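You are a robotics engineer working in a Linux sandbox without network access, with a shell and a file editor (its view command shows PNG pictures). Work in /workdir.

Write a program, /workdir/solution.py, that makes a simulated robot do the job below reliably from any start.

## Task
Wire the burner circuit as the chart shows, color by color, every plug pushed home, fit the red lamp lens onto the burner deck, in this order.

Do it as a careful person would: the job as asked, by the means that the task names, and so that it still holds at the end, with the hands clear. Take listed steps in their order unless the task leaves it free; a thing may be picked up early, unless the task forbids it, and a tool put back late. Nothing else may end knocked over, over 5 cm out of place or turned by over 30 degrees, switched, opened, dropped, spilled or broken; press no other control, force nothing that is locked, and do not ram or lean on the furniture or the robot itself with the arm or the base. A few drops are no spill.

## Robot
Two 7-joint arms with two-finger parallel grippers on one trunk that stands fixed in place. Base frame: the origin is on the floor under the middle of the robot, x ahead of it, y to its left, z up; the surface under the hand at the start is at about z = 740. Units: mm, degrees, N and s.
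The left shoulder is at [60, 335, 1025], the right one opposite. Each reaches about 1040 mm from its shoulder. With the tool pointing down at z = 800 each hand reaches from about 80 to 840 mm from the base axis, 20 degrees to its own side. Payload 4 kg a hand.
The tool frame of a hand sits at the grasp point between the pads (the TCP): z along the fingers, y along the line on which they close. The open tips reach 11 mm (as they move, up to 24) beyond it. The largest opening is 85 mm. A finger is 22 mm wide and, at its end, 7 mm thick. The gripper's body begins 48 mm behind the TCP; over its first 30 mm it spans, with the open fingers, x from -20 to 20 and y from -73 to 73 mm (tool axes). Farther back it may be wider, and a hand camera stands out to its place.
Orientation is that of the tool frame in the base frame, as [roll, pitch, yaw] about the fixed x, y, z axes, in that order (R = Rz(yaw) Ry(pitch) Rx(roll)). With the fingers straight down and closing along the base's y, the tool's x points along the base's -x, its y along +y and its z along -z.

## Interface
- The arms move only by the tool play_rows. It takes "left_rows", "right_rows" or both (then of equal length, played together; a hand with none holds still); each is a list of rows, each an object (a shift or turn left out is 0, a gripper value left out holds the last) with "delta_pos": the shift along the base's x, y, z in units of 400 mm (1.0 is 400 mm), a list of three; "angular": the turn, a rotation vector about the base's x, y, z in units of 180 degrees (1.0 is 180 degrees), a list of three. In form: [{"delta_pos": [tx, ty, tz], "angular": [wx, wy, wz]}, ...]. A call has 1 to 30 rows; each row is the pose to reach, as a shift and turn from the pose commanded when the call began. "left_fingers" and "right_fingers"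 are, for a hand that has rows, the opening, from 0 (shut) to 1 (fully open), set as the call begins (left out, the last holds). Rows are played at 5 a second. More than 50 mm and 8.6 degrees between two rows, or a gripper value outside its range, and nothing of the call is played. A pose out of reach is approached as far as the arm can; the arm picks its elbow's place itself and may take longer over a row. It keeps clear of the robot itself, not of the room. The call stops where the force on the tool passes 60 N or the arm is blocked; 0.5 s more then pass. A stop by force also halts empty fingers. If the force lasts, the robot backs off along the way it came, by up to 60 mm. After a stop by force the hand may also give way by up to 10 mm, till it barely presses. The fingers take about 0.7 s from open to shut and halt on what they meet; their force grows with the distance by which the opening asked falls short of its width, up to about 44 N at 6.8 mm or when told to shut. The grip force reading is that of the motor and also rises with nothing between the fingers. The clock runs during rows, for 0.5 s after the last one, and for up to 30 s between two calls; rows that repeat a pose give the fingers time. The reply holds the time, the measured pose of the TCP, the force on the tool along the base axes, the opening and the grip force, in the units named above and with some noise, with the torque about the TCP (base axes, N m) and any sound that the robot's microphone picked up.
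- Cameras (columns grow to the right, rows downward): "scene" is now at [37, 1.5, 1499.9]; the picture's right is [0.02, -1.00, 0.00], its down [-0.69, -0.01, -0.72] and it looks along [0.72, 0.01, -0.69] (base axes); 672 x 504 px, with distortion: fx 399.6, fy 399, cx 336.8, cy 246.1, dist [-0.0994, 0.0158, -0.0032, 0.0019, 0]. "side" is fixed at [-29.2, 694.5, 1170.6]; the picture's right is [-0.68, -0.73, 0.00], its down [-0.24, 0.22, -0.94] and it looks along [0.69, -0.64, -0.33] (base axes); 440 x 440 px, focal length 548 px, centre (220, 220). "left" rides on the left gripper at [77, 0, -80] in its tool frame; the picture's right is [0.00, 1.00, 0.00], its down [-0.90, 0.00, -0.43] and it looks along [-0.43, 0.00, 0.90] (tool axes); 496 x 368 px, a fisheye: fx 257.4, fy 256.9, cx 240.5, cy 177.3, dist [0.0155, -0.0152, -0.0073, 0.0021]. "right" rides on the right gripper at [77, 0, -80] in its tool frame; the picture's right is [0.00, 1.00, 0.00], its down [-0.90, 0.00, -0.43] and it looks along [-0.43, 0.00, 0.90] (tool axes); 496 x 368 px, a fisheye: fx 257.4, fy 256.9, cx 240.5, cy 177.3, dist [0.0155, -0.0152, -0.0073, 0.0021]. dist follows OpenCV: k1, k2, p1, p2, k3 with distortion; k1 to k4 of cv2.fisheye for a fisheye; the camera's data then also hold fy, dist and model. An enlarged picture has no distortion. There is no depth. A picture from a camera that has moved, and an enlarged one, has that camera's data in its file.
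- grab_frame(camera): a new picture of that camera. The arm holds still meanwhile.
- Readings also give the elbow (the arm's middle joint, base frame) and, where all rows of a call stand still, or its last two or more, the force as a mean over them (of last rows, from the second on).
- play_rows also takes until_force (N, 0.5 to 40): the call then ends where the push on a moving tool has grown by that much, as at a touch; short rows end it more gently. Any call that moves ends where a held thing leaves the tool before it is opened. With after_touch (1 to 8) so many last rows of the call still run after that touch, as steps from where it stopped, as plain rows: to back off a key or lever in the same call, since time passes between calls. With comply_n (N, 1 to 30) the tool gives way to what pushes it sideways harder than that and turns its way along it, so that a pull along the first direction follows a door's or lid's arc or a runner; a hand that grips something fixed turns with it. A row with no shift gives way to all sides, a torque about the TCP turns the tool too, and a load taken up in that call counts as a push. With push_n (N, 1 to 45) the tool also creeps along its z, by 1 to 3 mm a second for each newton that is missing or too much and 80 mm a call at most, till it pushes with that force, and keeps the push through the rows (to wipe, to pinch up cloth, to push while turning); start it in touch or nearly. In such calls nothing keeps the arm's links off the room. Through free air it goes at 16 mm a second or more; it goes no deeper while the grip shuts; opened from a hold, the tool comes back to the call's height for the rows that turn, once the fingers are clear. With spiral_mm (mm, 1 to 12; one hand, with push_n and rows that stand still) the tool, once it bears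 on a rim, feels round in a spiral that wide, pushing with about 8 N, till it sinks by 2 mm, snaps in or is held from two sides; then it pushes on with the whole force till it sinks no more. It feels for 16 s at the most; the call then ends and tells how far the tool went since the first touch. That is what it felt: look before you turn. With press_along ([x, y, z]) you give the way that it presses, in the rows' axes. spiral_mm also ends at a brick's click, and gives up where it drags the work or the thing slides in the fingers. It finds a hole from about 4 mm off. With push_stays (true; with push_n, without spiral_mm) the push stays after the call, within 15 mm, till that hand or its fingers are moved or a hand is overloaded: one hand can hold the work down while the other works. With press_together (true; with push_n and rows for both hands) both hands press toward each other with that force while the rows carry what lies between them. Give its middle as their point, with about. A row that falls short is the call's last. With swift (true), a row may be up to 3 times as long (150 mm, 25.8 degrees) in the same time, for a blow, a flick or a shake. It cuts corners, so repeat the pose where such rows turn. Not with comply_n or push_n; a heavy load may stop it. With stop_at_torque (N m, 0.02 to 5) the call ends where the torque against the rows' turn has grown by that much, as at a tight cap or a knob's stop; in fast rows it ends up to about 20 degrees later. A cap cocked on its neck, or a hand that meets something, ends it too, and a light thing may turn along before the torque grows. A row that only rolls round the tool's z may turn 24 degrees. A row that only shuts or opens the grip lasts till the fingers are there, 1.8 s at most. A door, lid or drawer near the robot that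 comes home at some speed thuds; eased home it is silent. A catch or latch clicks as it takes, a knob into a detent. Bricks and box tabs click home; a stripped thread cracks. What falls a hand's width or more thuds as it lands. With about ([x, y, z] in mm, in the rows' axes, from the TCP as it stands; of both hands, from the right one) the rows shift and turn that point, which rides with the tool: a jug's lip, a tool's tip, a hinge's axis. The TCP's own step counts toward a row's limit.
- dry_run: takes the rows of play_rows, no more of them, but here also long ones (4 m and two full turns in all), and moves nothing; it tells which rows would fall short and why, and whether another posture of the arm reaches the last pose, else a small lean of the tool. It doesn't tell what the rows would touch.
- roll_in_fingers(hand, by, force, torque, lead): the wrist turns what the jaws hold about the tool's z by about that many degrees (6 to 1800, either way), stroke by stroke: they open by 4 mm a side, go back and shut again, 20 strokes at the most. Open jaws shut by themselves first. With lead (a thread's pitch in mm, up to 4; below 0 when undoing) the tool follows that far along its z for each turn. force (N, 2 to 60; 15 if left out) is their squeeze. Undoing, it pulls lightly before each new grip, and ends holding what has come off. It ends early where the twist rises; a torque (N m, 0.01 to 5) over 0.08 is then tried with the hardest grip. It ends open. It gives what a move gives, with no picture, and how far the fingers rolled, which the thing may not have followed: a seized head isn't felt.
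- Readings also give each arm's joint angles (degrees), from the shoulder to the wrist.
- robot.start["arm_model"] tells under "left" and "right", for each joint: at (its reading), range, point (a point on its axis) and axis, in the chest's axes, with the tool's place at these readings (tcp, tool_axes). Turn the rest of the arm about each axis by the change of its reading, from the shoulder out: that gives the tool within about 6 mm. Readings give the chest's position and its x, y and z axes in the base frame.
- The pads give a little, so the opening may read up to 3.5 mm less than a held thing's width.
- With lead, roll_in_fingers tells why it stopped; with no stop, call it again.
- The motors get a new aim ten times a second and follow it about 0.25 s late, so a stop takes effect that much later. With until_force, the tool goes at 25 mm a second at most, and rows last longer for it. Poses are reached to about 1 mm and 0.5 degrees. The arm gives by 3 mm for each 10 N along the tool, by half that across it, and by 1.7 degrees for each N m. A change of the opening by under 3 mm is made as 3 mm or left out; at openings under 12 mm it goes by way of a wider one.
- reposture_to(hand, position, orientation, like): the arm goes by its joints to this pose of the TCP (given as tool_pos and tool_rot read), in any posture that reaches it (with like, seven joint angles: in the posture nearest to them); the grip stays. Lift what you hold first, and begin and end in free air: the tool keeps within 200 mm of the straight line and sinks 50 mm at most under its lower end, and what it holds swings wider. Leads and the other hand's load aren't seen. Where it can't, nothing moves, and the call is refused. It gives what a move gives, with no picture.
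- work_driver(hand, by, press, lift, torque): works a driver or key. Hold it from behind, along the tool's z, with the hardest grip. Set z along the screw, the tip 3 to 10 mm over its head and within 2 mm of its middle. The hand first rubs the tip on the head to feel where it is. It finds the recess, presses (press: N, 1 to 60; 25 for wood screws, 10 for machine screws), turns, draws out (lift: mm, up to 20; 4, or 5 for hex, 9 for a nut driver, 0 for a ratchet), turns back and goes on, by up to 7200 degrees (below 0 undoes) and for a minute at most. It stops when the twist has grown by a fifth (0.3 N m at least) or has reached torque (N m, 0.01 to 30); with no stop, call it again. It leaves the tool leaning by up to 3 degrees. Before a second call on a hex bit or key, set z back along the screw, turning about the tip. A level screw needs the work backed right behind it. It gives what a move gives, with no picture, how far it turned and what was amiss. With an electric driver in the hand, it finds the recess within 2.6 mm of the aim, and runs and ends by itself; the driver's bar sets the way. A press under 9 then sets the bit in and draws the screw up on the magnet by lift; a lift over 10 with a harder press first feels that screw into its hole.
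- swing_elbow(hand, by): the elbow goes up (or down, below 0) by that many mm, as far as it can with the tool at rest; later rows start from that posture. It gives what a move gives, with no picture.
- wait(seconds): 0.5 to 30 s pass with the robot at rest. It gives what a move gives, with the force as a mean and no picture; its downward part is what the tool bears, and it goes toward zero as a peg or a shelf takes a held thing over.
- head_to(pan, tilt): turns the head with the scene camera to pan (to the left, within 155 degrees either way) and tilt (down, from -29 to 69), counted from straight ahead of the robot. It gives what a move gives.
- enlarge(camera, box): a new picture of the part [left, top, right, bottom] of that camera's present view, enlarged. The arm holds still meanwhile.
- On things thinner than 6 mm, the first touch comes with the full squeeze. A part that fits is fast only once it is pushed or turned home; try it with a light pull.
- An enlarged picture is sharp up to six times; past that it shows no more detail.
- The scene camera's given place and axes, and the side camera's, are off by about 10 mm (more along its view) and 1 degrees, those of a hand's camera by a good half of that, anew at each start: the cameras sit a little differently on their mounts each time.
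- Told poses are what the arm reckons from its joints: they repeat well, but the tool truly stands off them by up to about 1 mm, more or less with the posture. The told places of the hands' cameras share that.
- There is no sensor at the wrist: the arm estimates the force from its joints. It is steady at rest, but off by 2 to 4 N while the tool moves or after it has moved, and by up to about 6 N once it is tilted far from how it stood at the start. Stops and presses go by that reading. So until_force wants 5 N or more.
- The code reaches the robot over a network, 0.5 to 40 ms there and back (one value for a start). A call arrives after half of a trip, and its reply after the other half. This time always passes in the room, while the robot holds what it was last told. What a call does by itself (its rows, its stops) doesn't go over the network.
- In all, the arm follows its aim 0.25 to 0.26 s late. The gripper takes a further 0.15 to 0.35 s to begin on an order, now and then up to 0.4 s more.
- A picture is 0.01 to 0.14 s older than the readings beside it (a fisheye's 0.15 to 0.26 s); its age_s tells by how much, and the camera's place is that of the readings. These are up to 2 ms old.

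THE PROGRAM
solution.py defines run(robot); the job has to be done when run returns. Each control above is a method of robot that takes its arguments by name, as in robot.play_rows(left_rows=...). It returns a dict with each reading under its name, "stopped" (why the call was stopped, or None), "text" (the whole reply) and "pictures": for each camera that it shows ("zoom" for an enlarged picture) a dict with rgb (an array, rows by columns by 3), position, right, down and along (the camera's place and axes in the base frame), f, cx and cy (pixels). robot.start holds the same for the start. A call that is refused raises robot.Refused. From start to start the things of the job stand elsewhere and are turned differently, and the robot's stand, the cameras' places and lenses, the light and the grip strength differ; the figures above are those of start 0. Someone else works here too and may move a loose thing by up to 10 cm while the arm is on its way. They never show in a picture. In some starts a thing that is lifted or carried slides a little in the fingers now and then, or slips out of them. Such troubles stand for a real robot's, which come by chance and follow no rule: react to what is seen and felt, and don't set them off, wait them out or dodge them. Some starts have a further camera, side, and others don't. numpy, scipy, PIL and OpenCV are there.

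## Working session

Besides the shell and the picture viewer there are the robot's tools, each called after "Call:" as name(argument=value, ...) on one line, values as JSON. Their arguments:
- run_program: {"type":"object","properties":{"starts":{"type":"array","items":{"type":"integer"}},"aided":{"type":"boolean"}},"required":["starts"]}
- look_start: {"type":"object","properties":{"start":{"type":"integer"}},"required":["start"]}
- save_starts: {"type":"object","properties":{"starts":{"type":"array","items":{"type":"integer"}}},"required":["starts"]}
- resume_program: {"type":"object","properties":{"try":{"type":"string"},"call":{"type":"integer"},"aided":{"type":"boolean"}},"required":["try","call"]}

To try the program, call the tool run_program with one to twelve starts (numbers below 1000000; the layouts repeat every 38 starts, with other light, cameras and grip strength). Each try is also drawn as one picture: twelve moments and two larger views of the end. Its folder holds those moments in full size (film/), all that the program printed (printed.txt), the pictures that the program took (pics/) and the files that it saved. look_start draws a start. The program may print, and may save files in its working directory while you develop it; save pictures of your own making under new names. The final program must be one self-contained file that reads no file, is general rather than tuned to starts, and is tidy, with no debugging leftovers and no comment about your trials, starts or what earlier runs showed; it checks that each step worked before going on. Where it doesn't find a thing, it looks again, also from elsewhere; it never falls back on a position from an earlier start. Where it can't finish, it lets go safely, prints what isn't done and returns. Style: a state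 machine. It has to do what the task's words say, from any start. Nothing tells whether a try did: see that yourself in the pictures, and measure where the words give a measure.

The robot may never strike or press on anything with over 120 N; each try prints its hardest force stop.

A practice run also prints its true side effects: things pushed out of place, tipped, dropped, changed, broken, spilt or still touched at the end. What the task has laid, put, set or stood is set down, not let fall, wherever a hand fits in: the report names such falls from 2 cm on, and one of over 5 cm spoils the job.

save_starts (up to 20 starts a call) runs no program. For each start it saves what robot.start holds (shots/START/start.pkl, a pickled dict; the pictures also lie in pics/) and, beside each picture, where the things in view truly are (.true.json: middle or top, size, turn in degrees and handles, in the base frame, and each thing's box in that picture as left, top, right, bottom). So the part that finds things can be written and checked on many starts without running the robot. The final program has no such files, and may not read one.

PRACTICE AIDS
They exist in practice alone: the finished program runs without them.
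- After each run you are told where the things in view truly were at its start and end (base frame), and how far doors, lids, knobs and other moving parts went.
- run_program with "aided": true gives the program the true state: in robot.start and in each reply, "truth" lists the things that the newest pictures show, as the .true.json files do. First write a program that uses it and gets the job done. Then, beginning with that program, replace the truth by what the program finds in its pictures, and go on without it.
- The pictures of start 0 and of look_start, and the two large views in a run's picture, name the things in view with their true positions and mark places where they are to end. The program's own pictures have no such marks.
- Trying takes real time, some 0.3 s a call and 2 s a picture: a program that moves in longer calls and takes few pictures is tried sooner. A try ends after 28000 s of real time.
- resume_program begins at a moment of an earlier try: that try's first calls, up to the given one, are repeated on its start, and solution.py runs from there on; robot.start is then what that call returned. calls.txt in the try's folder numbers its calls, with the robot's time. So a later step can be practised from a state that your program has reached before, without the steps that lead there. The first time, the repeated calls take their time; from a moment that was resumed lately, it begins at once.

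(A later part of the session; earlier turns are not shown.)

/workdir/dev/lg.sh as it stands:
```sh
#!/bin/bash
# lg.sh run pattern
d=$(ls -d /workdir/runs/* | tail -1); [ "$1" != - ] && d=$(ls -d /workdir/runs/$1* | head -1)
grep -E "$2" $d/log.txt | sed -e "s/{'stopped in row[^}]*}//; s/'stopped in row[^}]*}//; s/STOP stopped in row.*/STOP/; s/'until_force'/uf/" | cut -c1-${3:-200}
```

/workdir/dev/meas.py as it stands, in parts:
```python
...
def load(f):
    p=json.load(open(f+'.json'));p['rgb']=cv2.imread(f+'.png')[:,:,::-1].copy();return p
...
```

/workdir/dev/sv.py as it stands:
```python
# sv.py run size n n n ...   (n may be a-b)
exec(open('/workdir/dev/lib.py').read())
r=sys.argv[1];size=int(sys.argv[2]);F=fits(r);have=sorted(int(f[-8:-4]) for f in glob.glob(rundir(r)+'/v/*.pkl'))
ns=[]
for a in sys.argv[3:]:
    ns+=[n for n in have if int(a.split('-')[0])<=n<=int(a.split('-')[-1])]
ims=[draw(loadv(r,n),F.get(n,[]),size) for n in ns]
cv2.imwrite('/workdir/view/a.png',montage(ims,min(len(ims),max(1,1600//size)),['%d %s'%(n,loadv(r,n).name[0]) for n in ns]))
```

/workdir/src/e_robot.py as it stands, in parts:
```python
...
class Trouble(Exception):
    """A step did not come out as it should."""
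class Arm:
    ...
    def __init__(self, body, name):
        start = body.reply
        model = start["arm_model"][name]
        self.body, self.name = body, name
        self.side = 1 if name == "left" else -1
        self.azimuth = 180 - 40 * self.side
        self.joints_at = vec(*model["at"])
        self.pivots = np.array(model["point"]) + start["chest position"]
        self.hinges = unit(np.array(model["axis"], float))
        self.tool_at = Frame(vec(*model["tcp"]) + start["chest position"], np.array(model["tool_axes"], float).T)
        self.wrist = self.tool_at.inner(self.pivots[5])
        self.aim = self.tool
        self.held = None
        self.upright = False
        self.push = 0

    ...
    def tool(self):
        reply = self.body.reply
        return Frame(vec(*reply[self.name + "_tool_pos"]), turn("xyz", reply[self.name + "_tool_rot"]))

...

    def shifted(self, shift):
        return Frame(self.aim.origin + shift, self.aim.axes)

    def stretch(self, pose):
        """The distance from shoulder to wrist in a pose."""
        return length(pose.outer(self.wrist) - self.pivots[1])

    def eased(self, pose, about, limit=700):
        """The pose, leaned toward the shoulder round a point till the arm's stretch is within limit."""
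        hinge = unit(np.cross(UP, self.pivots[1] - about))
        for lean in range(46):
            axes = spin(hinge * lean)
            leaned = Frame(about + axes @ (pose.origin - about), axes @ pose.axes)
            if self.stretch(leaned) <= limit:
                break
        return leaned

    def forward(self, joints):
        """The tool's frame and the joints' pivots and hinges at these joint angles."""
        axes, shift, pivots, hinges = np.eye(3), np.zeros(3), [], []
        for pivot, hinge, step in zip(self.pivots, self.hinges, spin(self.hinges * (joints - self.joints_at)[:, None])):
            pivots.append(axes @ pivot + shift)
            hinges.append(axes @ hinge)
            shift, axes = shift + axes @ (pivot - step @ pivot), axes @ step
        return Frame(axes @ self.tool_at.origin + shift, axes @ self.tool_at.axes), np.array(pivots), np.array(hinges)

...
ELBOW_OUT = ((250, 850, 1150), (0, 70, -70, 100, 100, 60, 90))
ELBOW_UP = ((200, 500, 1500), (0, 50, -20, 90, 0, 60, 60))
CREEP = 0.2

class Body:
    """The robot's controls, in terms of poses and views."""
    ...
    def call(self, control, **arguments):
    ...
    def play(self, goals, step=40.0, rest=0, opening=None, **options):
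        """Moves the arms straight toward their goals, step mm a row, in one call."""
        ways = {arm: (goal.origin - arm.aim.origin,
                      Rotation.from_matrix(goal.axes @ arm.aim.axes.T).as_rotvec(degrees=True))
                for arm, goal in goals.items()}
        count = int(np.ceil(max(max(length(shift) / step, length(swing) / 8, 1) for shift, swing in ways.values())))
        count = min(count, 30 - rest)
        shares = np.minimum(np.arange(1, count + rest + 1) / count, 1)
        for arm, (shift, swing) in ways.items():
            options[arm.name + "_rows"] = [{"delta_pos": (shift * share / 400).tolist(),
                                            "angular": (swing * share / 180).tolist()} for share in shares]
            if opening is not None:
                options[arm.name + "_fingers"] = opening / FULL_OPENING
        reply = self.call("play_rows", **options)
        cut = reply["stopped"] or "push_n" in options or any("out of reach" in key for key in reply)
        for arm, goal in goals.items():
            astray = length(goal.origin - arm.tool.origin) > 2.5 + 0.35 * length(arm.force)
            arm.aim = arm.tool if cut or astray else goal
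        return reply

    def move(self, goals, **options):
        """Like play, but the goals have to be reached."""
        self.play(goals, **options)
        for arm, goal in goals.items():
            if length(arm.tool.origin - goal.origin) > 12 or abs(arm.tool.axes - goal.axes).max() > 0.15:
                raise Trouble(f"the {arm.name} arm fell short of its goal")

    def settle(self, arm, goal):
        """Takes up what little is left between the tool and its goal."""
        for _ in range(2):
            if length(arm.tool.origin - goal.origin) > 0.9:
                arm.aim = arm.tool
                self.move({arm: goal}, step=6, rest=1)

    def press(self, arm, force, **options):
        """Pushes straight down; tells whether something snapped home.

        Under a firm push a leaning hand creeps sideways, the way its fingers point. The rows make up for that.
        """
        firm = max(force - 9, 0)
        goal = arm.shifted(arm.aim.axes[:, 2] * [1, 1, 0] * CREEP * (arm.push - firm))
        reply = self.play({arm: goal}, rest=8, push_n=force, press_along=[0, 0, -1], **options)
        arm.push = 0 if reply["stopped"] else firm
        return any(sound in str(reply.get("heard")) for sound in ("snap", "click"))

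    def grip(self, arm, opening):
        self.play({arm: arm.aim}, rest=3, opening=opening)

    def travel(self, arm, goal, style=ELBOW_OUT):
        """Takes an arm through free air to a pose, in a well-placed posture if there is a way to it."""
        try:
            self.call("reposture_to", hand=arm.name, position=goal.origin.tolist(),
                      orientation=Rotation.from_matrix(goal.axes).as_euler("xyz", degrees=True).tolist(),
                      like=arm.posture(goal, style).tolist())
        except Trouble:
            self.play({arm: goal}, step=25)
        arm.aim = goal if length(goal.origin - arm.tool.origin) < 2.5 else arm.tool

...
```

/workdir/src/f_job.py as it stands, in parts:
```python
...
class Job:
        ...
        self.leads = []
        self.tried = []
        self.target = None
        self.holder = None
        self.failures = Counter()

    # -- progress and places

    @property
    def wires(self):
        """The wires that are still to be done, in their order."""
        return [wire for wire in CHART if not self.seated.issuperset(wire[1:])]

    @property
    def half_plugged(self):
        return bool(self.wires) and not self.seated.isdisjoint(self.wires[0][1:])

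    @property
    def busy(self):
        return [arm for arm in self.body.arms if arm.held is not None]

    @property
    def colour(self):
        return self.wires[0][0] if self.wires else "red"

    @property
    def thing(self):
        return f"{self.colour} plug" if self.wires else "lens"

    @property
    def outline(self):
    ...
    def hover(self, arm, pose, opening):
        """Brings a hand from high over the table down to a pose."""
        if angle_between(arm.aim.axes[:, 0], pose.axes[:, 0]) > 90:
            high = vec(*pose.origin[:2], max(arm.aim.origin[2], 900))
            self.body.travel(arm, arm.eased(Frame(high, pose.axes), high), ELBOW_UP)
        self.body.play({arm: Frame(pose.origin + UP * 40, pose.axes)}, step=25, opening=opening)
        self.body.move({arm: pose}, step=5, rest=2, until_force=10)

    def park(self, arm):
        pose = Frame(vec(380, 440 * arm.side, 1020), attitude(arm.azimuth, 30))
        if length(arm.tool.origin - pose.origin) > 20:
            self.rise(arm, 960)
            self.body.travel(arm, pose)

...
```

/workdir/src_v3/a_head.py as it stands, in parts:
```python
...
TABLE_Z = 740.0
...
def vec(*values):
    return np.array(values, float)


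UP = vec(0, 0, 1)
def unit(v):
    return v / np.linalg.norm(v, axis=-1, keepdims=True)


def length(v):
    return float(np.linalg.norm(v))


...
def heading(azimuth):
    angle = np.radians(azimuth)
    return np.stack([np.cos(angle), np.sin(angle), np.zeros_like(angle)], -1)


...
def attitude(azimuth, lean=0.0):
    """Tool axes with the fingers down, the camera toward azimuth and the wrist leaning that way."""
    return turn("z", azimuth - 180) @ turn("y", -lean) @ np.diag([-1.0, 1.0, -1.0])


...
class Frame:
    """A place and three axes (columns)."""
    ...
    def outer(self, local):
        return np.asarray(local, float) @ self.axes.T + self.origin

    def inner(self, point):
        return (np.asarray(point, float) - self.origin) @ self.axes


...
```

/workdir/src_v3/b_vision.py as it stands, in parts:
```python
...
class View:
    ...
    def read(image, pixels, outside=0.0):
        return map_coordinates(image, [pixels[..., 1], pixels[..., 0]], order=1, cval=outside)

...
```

```bash
cd /workdir && dev/lg.sh 025_start7 "push_n" 120 | cut -c1-130 | grep -v "'push_n': 2}"; sed -n '528,625p' runs/025_start36/log.txt | grep -v lens_spots | cut -c1-190
```

```text
  #100 146s play L[663.5 251.9 815.5] F[-3.  2.  4.] w10.8 REL[ 0.6 -0.2  6.5] {'push_n': 7}  
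  #101 149s play L[663.1 252.2 812.4] F[-2.  3. 17.] w10.8 REL[ 0.6 -0.1  3.6] {'push_n': 18}  
  #102 151s play L[663.2 252.2 807.9] F[-2.  0. 27.] w10.8 REL[ 1.  -0.4 -0.7] {'push_n': 28} {'heard': 'snap'} 
  #113 168s play R[638.5 172.9 818.7] F[ 0. -1.  6.] w10.0 REL[-0.  -0.2  5.4] {'push_n': 7}  
  #114 170s play R[638.2 173.2 812.4] F[-3. -4. 18.] w10.0 REL[-0.   0.3 -0.8] {'push_n': 18} {'heard': 'snap'} 
  #198 275s play L[617.2 252.  818.3] F[-3.  0.  6.] w10.8 REL[ 0.4 -0.1  9.1] {'push_n': 7}  
  #199 277s play L[617.5 251.6 813.2] F[-5.  1. 18.] w10.4 REL[ 1.1 -0.7  4.3] {'push_n': 18}  
  #200 280s play L[617.2 251.7 808.7] F[-6.  1. 28.] w10.4 REL[ 1.1 -0.8 -0.1] {'push_n': 28} {'heard': 'snap'} 
  #211 297s play R[605.7 174.6 820.1] F[ 0. -1.  6.] w10.0 REL[0.9 0.6 7. ] {'push_n': 7}  
  #212 299s play R[605.4 174.  814.1] F[-1. -3. 18.] w10.0 REL[0.8 0.3 1.2] {'push_n': 18} {'heard': 'snap'} 
  #294 401s play L[634.5 149.8 819.2] F[-2.  2.  5.] w10.8 REL[ 0.5 -0.2  6.6] {'push_n': 7}  
  #295 404s play L[634.2 149.6 812.3] F[-6.  3. 18.] w10.8 REL[ 0.6 -0.3 -0.1] {'push_n': 18} {'heard': 'snap'} 
  #306 422s play R[697.5 119.4 818.4] F[-2. -1.  7.] w10.4 REL[-0.2  0.1  8.6] {'push_n': 7}  
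  #307 425s play R[697.6 119.4 813.1] F[-3. -1. 18.] w10.4 REL[0.2 0.3 3.4] {'push_n': 18}  
  #308 427s play R[697.6 119.2 808.4] F[-3. -3. 28.] w10.4 REL[ 0.6  0.3 -1.1] {'push_n': 28} {'heard': 'snap'} 
  #390 526s play L[637.1 124.8 820.6] F[-2.  1.  5.] w10.4 REL[-0.3  0.3  6.8] {'push_n': 7}  
  #391 528s play L[636.8 124.4 813.2] F[-3.  3. 16.] w10.4 REL[-0.3 -0.  -0.5] {'push_n': 18} {'heard': 'snap'} 
  #402 546s play R[658.2  57.9 814.2] F[-1. -1.  7.] w10.8 REL[0.7 0.4 4.9] {'push_n': 7}  
  #403 548s play R[657.8  57.7 808.2] F[-3. -4. 18.] w10.8 REL[ 0.6  0.4 -0.9] {'push_n': 18} {'heard': 'snap'} 
  #485 651s play L[603.1 125.6 822.9] F[-3.  0.  7.] w10.4 REL[-0.1  0.3  9. ] {'push_n': 7}  
  #486 653s play L[602.8 125.2 817.5] F[-2.  3. 18.] w10.4 REL[-0.  -0.1  3.7] {'push_n': 18}  
  #487 656s play L[603.1 125.5 813. ] F[-6.  3. 27.] w10.4 REL[ 0.6  0.2 -0.7] {'push_n': 28} {'heard': 'snap'} 
  #500 677s play R[623.7  58.  814.6] F[-1. -0.  5.] w10.8 REL[-0.2  0.2  5.2] {'push_n': 7}  
  #501 680s play R[623.8  57.7 808.2] F[-3. -2. 18.] w10.8 REL[ 0.2  0.3 -0.9] {'push_n': 18} {'heard': 'snap'} 
  #551 747s play R[695.7 163.  808.1] F[-2. -1.  6.] w16.0 REL[ 0.4 -0.   1.7] {'push_n': 7}  
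  #552 749s play R[695.5 163.1 807.8] F[-5. -4. 18.] w16.0 REL[0.6 0.2 1.5] {'push_n': 18}  
  #553 751s play R[695.4 162.9 806. ] F[-8. -8. 28.] w16.0 REL[ 0.7  0.1 -0.3] {'push_n': 28} {'heard': 'snap'} 
== lift_lens  after #534
  #535 701s play R[ 515.  -249.5  844. ] F[ 1. -1.  0.] w27.7   
  #536 704s play R[ 515.6 -249.2  803.7] F[-0.  1. -1.] w27.7 {'until_force': 10}  
   > fit_part 0.2s [537] [ 522.3 -247.6  748.1] tilt 0.1 az 13 s0.90
  #538 706s play R[ 515.6 -249.7  768.3] F[2. 0. 0.] w27.7 {'until_force': 8}  
  #539 708s play R[ 515.6 -249.7  768.4] F[1. 0. 1.] w15.6   
== fit_lens  after #539
  #540 710s play R[ 515.6 -249.2  961.7] F[-0. -0.  0.] w15.6   
  #541 715s play L[674.5  71.5 967.7] F[-5.  2.  2.] w19.9 R[674.7 -35.7 965.6] F[-1.  0.  0.] w15.6   
   > fit_part 0.3s [542, 543] [681.5 -33.2 945.7] tilt 0.7 az 359 s0.93
  #544 718s play L[517.2 175.1 968.7] F[-2. -1.  2.] w19.9   
  #545 720s play R[679.5 -36.8 847.9] F[-1. -0.  1.] w15.6   
  #546 722s play R[679.7 -37.5 818.8] F[0. 0. 2.] w15.6 REL[-15.9  -0.3  13.1] {'until_force': 8}  
  #547 724s play R[700.4 -37.7 818.1] F[ 2.  1. -1.] w15.6 REL[ 4.8 -0.5 12.4]   
  #548 725s play R[695.5 -32.6 817.7] F[ 2.  0. -0.] w15.6 REL[-0.1  4.6 12. ]   
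  #549 726s play R[690.8 -36.8 817.7] F[ 1.  1. -0.] w15.6 REL[-4.7  0.4 12. ]   
  #550 726s play R[695.7 -41.4 818.3] F[0. 1. 0.] w15.6 REL[ 0.1 -4.2 12.6]   
  #551 727s play R[699.4 -36.6 818.3] F[1. 0. 1.] w15.6 REL[ 3.8  0.6 12.6]   
  #552 728s play R[695.7 -37.3 818.3] F[0. 0. 1.] w15.6 REL[ 0.2 -0.1 12.6]   
   > fit_part 0.1s [553] [702.3 -34.7 798.4] tilt 0.3 az 84 s0.89
  #554 731s play R[695.9 -36.6 807.4] F[-1.  0.  4.] w15.6 REL[0.3 0.7 1.7] {'push_n': 7}  
  #555 733s play R[696.2 -36.3 807.1] F[-3. -2. 19.] w15.6 REL[1.  1.1 1.5] {'push_n': 18}  
  #556 736s play R[696.4 -36.2 805.5] F[-5. -2. 28.] w15.6 REL[1.5 1.3 0. ] {'push_n': 28}  
  #557 738s play R[696.7 -36.2 804.4] F[-8. -5. 36.] w15.6 REL[ 1.8  1.5 -1.1] {'push_n': 37}  
  #558 740s play R[696.6 -36.1 804.1] F[-10.  -7.  45.] w15.6 REL[ 1.8  1.6 -1.3] {'push_n': 45}  
  #559 743s play R[696.3 -36.7 805.5] F[3. 2. 1.] w15.6 REL[ 0.8  0.7 -0.2] {'push_n': 2}  
  #560 744s play R[695.4 -37.2 833.7] F[-0.  0.  0.] w15.6 REL[-0.3  0.1 28. ]   
!! TROUBLE fit_lens the lens did not go home
== recover  after #560
== fit_lens  after #560
  #561 746s play R[695.1 -37.4 960.5] F[ 1.  2. -1.] w15.6   
  #562 749s play L[674.4  71.5 967.2] F[-2. -0.  2.] w19.9 R[675.1 -37.7 964.5] F[0. 2. 0.] w15.6   
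   > fit_part 0.2s [563, 564] [681.8 -35.3 948. ] tilt 0.4 az 204 s0.00
  #565 751s play L[516.5 175.5 968.8] F[-2.  0.  1.] w19.9   
  #566 753s repo L[ 379.5  440.1 1020.5] F[-2. -0.  2.] w19.9 q[ -74   85 -147  117   62  106  163]   
  #570 757s play R[ 477.5 -106.8  964.3] F[ 0.  1. -0.] w15.6   
  #571 759s play R[ 477.2 -105.4  816.6] F[ 2. -1.  2.] w15.6   
  #572 764s play R[ 477.1 -105.9  766.7] F[-1. -0.  0.] w15.6 {'until_force': 6} {'stopped in row 20 (right hand)': 'the force on the tool changed by as much as was asked; the commanded p'} 
  #573 765s play R[ 477.1 -105.8  766.7] F[-1.  0. -0.] w34.3   
  #574 767s play R[ 477.4 -106.1  806.3] F[-1.  0. -0.] w34.3   
!! TROUBLE fit_lens the lens lies badly in the fingers
== recover  after #574
== find_lens  after #574
  #575 769s play R[ 476.6 -106.4  959.8] F[2. 0. 1.] w34.3   
  #576 782s repo R[ 380.  -440.5 1020.4] F[0. 0. 0.] w34.3 q[ -73   86 -147  116   62  107  163]   
== inspect_lens  after #585
  #586 798s repo R[ 430.4 -151.7  910.9] F[ 1. -0.  0.] w34.3 q[ -34   60 -101  126   81   68  -59]   
  #587 800s play R[ 430.4 -151.7  910.9] F[ 0. -0.  0.] w30.4   
  #590 802s play R[515.2 -75.7 911.5] F[ 1.  1. -0.] w30.4   
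   > fit_part 0.2s [589, 592] [ 483.4 -103.4  748.6] tilt 0.1 az 51 s0.96
== lift_lens  after #592
  #593 804s play R[ 476.5 -106.2  844. ] F[-0.  0.  0.] w27.3   
  #594 806s play R[ 477.2 -105.7  804. ] F[-2. -1.  1.] w27.7 {'until_force': 10}  
   > fit_part 0.1s [595] [ 483.2 -103.7  748.6] tilt 0.1 az 37 s0.96
  #596 809s play R[ 476.7 -106.5  768.5] F[ 0.  1. -0.] w27.3 {'until_force': 8}  
  #597 811s play R[ 476.5 -106.5  769.4] F[ 0.  1. -1.] w15.6   
== fit_lens  after #597
  #598 813s play R[ 476.6 -106.3  962.3] F[-0.  0. -1.] w15.6   
  #599 818s play L[674.7  71.2 968. ] F[-4.  0.  1.] w19.9 R[674.2 -36.3 966.5] F[1. 1. 0.] w15.6   
   > fit_part 0.3s [600, 601] [682.2 -33.6 945.5] tilt 1.7 az 219 s0.87
  #602 820s play L[516.5 175.1 968.7] F[-4.  1.  2.] w19.9   
  #603 822s play R[677.4 -37.5 848.9] F[-0. -0.  0.] w15.6   
  #604 824s play R[677.8 -37.8 818.2] F[-0.  2.  0.] w15.6 REL[-16.   -0.1  11.6] {'until_force': 8}  
  #605 826s play R[698.2 -37.  818.8] F[1. 1. 0.] w15.6 REL[ 4.4  0.7 12.2]   
  #606 827s play R[693.5 -33.1 818.5] F[2. 0. 0.] w15.6 REL[-0.3  4.6 11.9]   
  #607 828s play R[689.4 -37.7 818.6] F[ 2.  0. -0.] w15.6 REL[-4.4  0.  12. ]   
  #608 829s play R[693.2 -42.2 818.9] F[0. 1. 0.] w15.6 REL[-0.6 -4.5 12.3]   
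  #609 830s play R[697.4 -37.4 818.6] F[1. 1. 1.] w15.6 REL[ 3.6  0.3 12. ]   
  #610 831s play R[694.  -38.1 818.7] F[0. 0. 1.] w15.6 REL[ 0.2 -0.4 12.1]   
   > fit_part 0.1s [611] [702.1 -35.3 797.9] tilt 0.1 az 118 s0.97
  #612 834s play R[694.1 -37.  808.7] F[ 1. -1.  6.] w15.6 REL[0.3 0.5 2.3] {'push_n': 7}  
  #613 836s play R[694.6 -36.6 808.4] F[-1. -2. 18.] w15.6 REL[1.1 1.  2.1] {'push_n': 18}  
  #614 838s play R[695.2 -36.8 805.6] F[-4. -3. 28.] w15.6 REL[ 2.   0.9 -0.6] {'push_n': 28}  
  #615 840s play R[695.1 -36.7 804.7] F[-6. -5. 37.] w15.6 REL[ 2.   1.2 -1.5] {'push_n': 37}  
  #616 843s play R[695.2 -36.7 804. ] F[-7. -6. 44.] w15.6 REL[ 2.2  1.1 -2.2] {'push_n': 45} {'heard': 'snap'} 
  #617 845s play R[695.5 -36.8 804.4] F[4. 2. 2.] w15.6 REL[ 1.7  0.9 -2. ] {'push_n': 2}  
  #618 847s play R[695.4 -36.7 804.7] F[-1.  2.  1.] w23.8 REL[ 1.5  1.1 -1.7]   
  #619 849s play R[693.3 -37.7 827.6] F[-1.  1. -0.] w23.8   
  #620 852s play R[639.3 -51.7 945.3] F[ 2.  1. -0.] w23.8   
== check_work  after #620
  #621 852s play L[517.2 174.5 968.7] F[-4.  1.  0.] w19.9   
  #622 853s play R[639.  -51.4 956.9] F[0. 1. 1.] w23.8   
  #623 858s play R[ 518.6 -285.5  968.4] F[ 0. -0.  2.] w23.8   
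== finish  after #628
  #629 861s play L[517.2 174.6 968.6] F[-3.  2.  1.] w30.0   
  #630 863s repo L[ 379.9  440.1 1020.2] F[-3.  1.  0.] w30.0 q[ -73   85 -146  116   62  107  163]   
  #631 865s play R[ 518.8 -285.2  968.9] F[ 0. -0.  2.] w30.4   
  #632 881s repo R[ 379.7 -440.1 1019.9] F[1. 1. 0.] w30.4 q[ -73   85 -146  116   62  107  163]   
```

```bash
cd /workdir && cat > dev/pushes.py <<'EOF'
import sys,re,glob
for d in sorted(sum([glob.glob('/workdir/runs/%s*'%r) for r in sys.argv[1:]],[])):
    try: L=open(d+'/log.txt').read().split('\n')
    except: continue
    out=[];snap=None;state='';z=[]
    for l in L:
        if l.startswith('=='): state=l.split()[1]
        m=re.search(r"'push_n': (\d+)",l)
        if m:
            f=int(m.group(1)); r=re.search(r'REL\[([^\]]*)\]',l); zz=float(r.group(1).split()[-1]) if r else 99
            if 'snap' in l or 'click' in l: snap=f
            if f==2: out.append('%s%s(%.1f)'%('LENS' if 'lens' in state else '',snap,zz)); snap=None
    print(d.split('/')[-1],' '.join(out))
EOF
python dev/pushes.py 019 02; grep -h "finger_force\|grip" runs/025_start36/printed.txt | head -3; python dev/sv.py 025_start36 500 542 563 553
```

```text
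019_start0 
019_start1 
019_start2 
019_start5 
020_start2 37(-2.6) 28(-0.5) 18(-0.5) 28(-1.0) 37(-0.8) 28(-0.9) 18(-0.0) 18(-0.4) 18(0.3) 28(-1.2) LENS28(0.1)
021_start1 18(-0.3) 18(-0.8) 18(-0.3) 28(-1.0) 18(-0.3) 28(-0.6) 28(-0.8) 18(-0.7) 28(-0.6) 18(0.3) LENS37(-3.1)
021_start3 28(-0.0) 18(-0.7) 18(-0.1) 18(-0.3)
021_start4 28(-1.3) 28(-0.3) 18(-1.4) 28(0.1) 28(-1.3) 18(-0.2) 28(-0.3) 18(-0.3) 28(-0.4) 18(-0.4) LENS18(0.9)
021_start5 18(-0.8) 18(-0.4) 18(-0.8) 18(-0.4) 28(-0.7) 28(-0.3) 37(-5.1) 18(-0.5) 28(-0.6) 18(-0.6) LENS37(0.8)
021_start8 18(-0.5) 28(-0.4) 28(-0.6) 28(-0.1) 18(-0.4) 18(-0.1) 28(-0.7) 28(-0.4) 28(-0.2) 28(-0.1) LENS28(-1.5)
022_start3 28(-0.8) 18(-0.6) 18(-0.3) 18(-0.8) 28(-0.6) 28(-0.5) 28(-0.4) 18(-0.8) 28(-0.8) 18(-0.6) LENS28(-0.4)
023_start14 18(-0.9) 28(-1.0) 18(-0.7) 28(-0.8) 28(-1.5) 28(-0.8) 28(-0.6) 18(-0.9) 28(-0.9) 18(-1.0) LENS28(-0.4)
023_start21 18(-0.2) 18(-0.3) 18(-0.2) 28(-0.4) 28(-1.0) 18(-0.0) 18(-0.6) 18(-0.1) 18(-0.3) 18(-0.4) LENS28(0.1)
023_start7 28(-0.4) 18(-0.5) 28(-0.6) 18(0.1) 18(-0.7) 45(-6.4) 18(-0.4) 18(-0.3) 28(-0.4) 18(-0.3) LENS28(-0.3)
023_start9 37(-1.6) 18(-0.5) 28(-0.7) 28(-1.2) 28(-0.2) 18(-0.6) 28(-0.2) 18(-0.9) 18(-0.5) 28(-5.0) LENS28(-3.3)
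025_start18 18(-0.1) 18(-0.4) 18(0.1) 18(-0.1) 28(-1.0) 28(0.1) 18(-0.2) 18(-0.1)
025_start31 18(-0.7) 18(-0.4)
025_start36 28(-0.8) 18(-0.5) 28(-0.8) 28(-0.4) 18(-0.5) 18(-0.6) 18(-0.4) 28(-0.4) 28(-0.3) 18(-0.4) LENSNone(-0.2) LENS45(-2.0)
025_start7 28(-0.9) 18(-0.7) 28(-0.2) 18(1.1) 18(-0.2) 28(-1.2) 18(-0.5) 18(-0.9) 28(-0.4) 18(-0.9) LENS28(-0.3)
```

View /workdir/view/a.png

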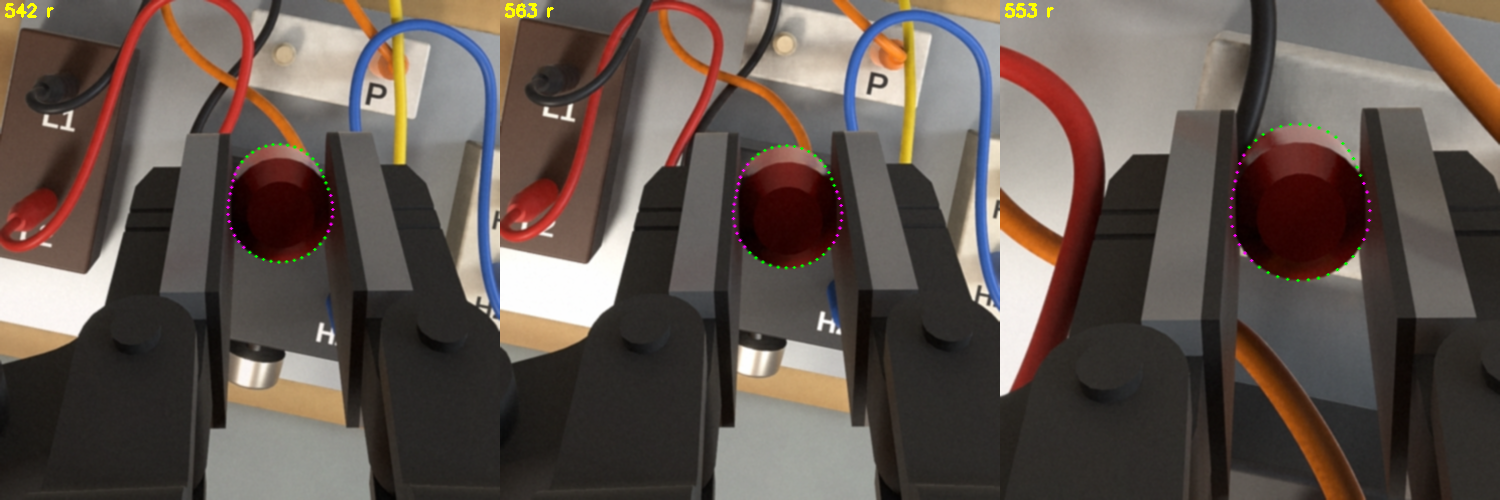

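```bash
cd /workdir && python - <<'EOF'
p='src/e_robot.py'; s=open(p).read()
def rep(a,b,n=1):
    global s
    assert s.count(a)==n,(a,s.count(a))
    s=s.replace(a,b)
rep('''        self.joints_at = vec(*model["at"])
        self.pivots = np.array(model["point"]) + start["chest position"]
        self.hinges = unit(np.array(model["axis"], float))
        self.tool_at = Frame(vec(*model["tcp"]) + start["chest position"], np.array(model["tool_axes"], float).T)
        self.wrist = self.tool_at.inner(self.pivots[5])
''','''        shoulder, elbow, wrist = np.array(model["point"], float)[1::2]
        self.shoulder = shoulder + start["chest position"]
        self.upper, self.lower = length(elbow - shoulder), length(wrist - elbow)
        self.wrist = Frame(vec(*model["tcp"]), np.array(model["tool_axes"], float).T).inner(wrist)
        self.limits = np.array(model["range"], float).T
''')
rep('''    def shifted(self, shift):''','''    @property
    def joints(self):
        return vec(*self.body.reply[self.name + "_joint angles"])

    @property
    def swivel(self):
        """By how many degrees the elbow stands outward from its highest place."""
        middle, up, out = self.elbow_circle(self.tool)
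        elbow = self.body.reply[self.name + "_elbow"] - middle
        return float(np.degrees(np.arctan2(elbow @ out, elbow @ up)))

    def near(self, pose):
        return length(self.tool.origin - pose.origin) < 12 and abs(self.tool.axes - pose.axes).max() < 0.15

    def shifted(self, shift):''')
rep('self.wrist) - self.pivots[1])','self.wrist) - self.shoulder)')
rep('np.cross(UP, self.pivots[1] - about)','np.cross(UP, self.shoulder - about)')
i=s.index('    def forward(self, joints):'); j=s.index('CREEP = 0.2')
s=s[:i]+'''    def elbow_circle(self, pose):
        """The middle of the circle on which the elbow may be in a pose, and its radii upward and outward."""
        line, stretch = unit(pose.outer(self.wrist) - self.shoulder), self.stretch(pose)
        along = min((self.upper ** 2 - self.lower ** 2 + stretch ** 2) / (2 * stretch), self.upper - 1)
        leftward = unit(np.cross(UP, line)) * np.sqrt(self.upper ** 2 - along ** 2)
        return self.shoulder + line * along, np.cross(line, leftward), leftward * self.side

    def elbow(self, pose, swivel):
        middle, up, out = self.elbow_circle(pose)
        return middle + heading(swivel)[..., :2] @ np.array([up, out])

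    def posture(self, pose, swivel):
        """The joint angles for a pose, roughly; for many swivels, a row for each."""
        elbow = self.elbow(pose, swivel)
        links = np.array(np.broadcast_arrays(UP, unit(elbow - self.shoulder), unit(pose.outer(self.wrist) - elbow),
                                             pose.axes[:, 2]))
        hinges = np.array(np.broadcast_arrays(vec(0, 1, 0), *unit(np.cross(links[:-1], links[1:])), -pose.axes[:, 1]))
        joints = np.empty((7, *np.shape(swivel)))
        joints[::2] = self.side * np.arctan2((np.cross(hinges[:-1], hinges[1:]) * links).sum(-1),
                                             (hinges[:-1] * hinges[1:]).sum(-1))
        joints[1::2] = np.arccos((links[:-1] * links[1:]).sum(-1))
        joints[0] *= -1
        return np.degrees(joints.T)

    def best_swivel(self, poses, like):
        """The swivel that keeps the joints clear of their ends and of straight joints in all the poses.

        The joints are taken to turn the short way from the angles in like.
        """
        swivels = np.arange(40.0, 121, 5)
        slack = np.full(len(swivels), 30.0)
        for pose in poses:
            like = like + (self.posture(pose, swivels) - like + 180) % 360 - 180
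            margins = np.minimum(like - self.limits[0], self.limits[1] - like)
            slack = np.min([slack, *np.delete(margins, 3, 1).T, like[:, 1], like[:, 5]], 0)
        best = np.argmax(slack - abs(swivels - 80) / 8)
        return swivels[best], slack[best]


'''+s[j:]
rep('CREEP = 0.2','''# By how many mm for each newton a hand creeps sideways under a push, at a lean of 90 degrees.
CREEP = 0.2''')
rep('''        """Moves the arms straight toward their goals, step mm a row, in one call."""
        ways =''','''        """Moves the arms straight toward their goals, step mm a row, in one call."""
        for arm, goal in goals.items():
            if length(goal.origin - arm.aim.origin) > 60 and arm.aim.origin[2] > TABLE_Z + 110:
                self.place_elbow(arm, goal, 20)
        ways =''')
rep('''        self.play(goals, **options)
        for arm, goal in goals.items():
            if length(arm.tool.origin - goal.origin) > 12 or abs(arm.tool.axes - goal.axes).max() > 0.15:
                raise Trouble(f"the {arm.name} arm fell short of its goal")
''','''        for _ in range(2):
            reply = self.play(goals, **options)
            short = [arm for arm, goal in goals.items() if not arm.near(goal)]
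            if not short:
                return
            if reply["stopped"]:
                break
            for arm in short:
                self.place_elbow(arm, goals[arm], 4)
        raise Trouble(f"the {short[0].name} arm fell short of its goal")

    def place_elbow(self, arm, goal, tolerance):
        """Swings the elbow, which drifts as the arm moves, to where it leaves the joints most room on the way."""
        swivel, _ = arm.best_swivel((arm.aim, goal), arm.joints)
        if arm.swivel > 0 and abs(swivel - arm.swivel) > tolerance:
            by = (arm.elbow(arm.tool, swivel) - arm.elbow(arm.tool, arm.swivel))[2]
            if abs(by) > 15:
                self.call("swing_elbow", hand=arm.name, by=float(np.clip(by, -300, 300)))
''')
rep('''    def travel(self, arm, goal, style=ELBOW_OUT):
        """Takes an arm through free air to a pose, in a well-placed posture if there is a way to it."""
        try:''','''    def travel(self, arm, goal):
        """Takes an arm through free air to a pose, in a well-placed posture if there is a way to it."""
        swivel, slack = arm.best_swivel([goal], vec(0, 50, -90, 90, 60, 60, 70))
        if slack < 3:
            swivel, _ = arm.best_swivel([goal], vec(0, 50, -90, 90, 60, 60, -70))
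        try:''')
rep('arm.posture(goal, style)','arm.posture(goal, swivel)')
open(p,'w').write(s)

p='src/f_job.py'; s=open(p).read()
s=s.replace(', ELBOW_UP)',')')
rep('attitude(arm.azimuth, 30))\n        if length(arm.tool.origin - pose.origin) > 20:','attitude(180 + 10 * arm.side, 25))\n        if not arm.near(pose):')
open(p,'w').write(s)
EOF
cat > dev/k6.py <<'EOF'
exec(open('/workdir/dev/lib.py').read())
st=pickle.load(open('/workdir/shots/9/start.pkl','rb'))
class R: start=st
b=Body(R); ref=vec(0,50,-90,90,60,60,70)
for a in b.arms:
    print(a.swivel,a.posture(a.tool,a.swivel),a.joints)
a=b.left
for tag,P in [('park',Frame(vec(380,440,1020),attitude(190,25))),('hang',Frame(vec(378,222,1099),attitude(140,30))),('hang near',Frame(vec(320,222,1099),attitude(140,30))),('hang near up',Frame(vec(324,222,1099),attitude(140,12))),('hang near up2',Frame(vec(324,222,1099),attitude(140,-6))),('hang near up3',Frame(vec(324,222,1099),attitude(128,4))),('look',Frame(vec(600,300,900),attitude(270))),('aside',Frame(vec(368,325,970),attitude(140,35))),('aside',Frame(vec(518,375,970),attitude(140,35)))]+[('g%d'%z,Frame(vec(600,300,900),attitude(z))) for z in range(60,180,15)]:
    sw,sl=a.best_swivel([P],ref); sw2,sl2=a.best_swivel([P],ref*[1,1,1,1,1,1,-1]); print(tag,sw,round(sl),a.posture(P,sw).round(),a.elbow(P,sw).round(),'|',sw2,round(sl2))
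EOF
python dev/k6.py
```

```text
24.64293352066957 [ -1.4   31.89 -42.02  73.76  20.94  82.13 140.63] [ -0.9  32.4 -40.4  73.2  20.6  81.7 141.8]
35.05953146342971 [-27.67  30.55 -66.17  85.26  28.05  82.25 140.76] [-26.7  31.3 -64.1  84.4  28.2  81.7 141.9]
park 80.0 30 [ -90.   52. -131.  126.   59.   81.  117.] [  59.  666. 1285.] | 95.0 23
hang 80.0 30 [ -66.   48. -138.  117.   48.   77.  144.] [ 185.  621. 1307.] | 40.0 -7
hang near 80.0 26 [ -73.   47. -149.  122.   42.   77.  139.] [ 152.  627. 1314.] | 40.0 -10
hang near up 65.0 28 [ -59.   39. -132.  108.   35.   89.  145.] [ 195.  563. 1352.] | 120.0 -7
hang near up2 50.0 18 [ -44.   31. -108.   96.   27.   99.  155.] [ 217.  486. 1385.] | 110.0 -12
hang near up3 70.0 18 [ -47.   42. -126.  102.   35.   99.  154.] [ 251.  540. 1339.] | 40.0 -8
look 65.0 30 [-30.  61. -79.  79.  59.  86.  45.] [ 377.  521. 1230.] | 65.0 30
aside 115.0 30 [ -75.   76. -138.  138.   63.   79.  145.] [ 163.  730. 1127.] | 45.0 27
aside 120.0 11 [ -63.   88. -131.  114.   79.   92.  164.] [ 251.  710. 1042.] | 40.0 30
g60 65.0 30 [ -30.   61.  -79.   79.   59.   86. -105.] [ 377.  521. 1230.] | 65.0 30
g75 40.0 30 [ -24.   48.  -54.   79.   40.   73. -108.] [ 348.  463. 1304.] | 65.0 30
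g90 95.0 -43 [ -30.   77. -104.   79.   79.  106. -142.] [ 416.  539. 1121.] | 65.0 30
g105 95.0 -28 [ -30.   77. -104.   79.   79.  106. -157.] [ 416.  539. 1121.] | 50.0 30
g120 95.0 -13 [ -30.   77. -104.   79.   79.  106. -172.] [ 416.  539. 1121.] | 40.0 22
g135 95.0 2 [ -30.   77. -104.   79.   79.  106.  173.] [ 416.  539. 1121.] | 40.0 7
g150 85.0 16 [-31.  72. -96.  79.  73.  99. 159.] [ 403.  540. 1158.] | 40.0 -8
g165 70.0 26 [-31.  63. -84.  79.  63.  89. 149.] [ 384.  528. 1213.] | 40.0 -23
```

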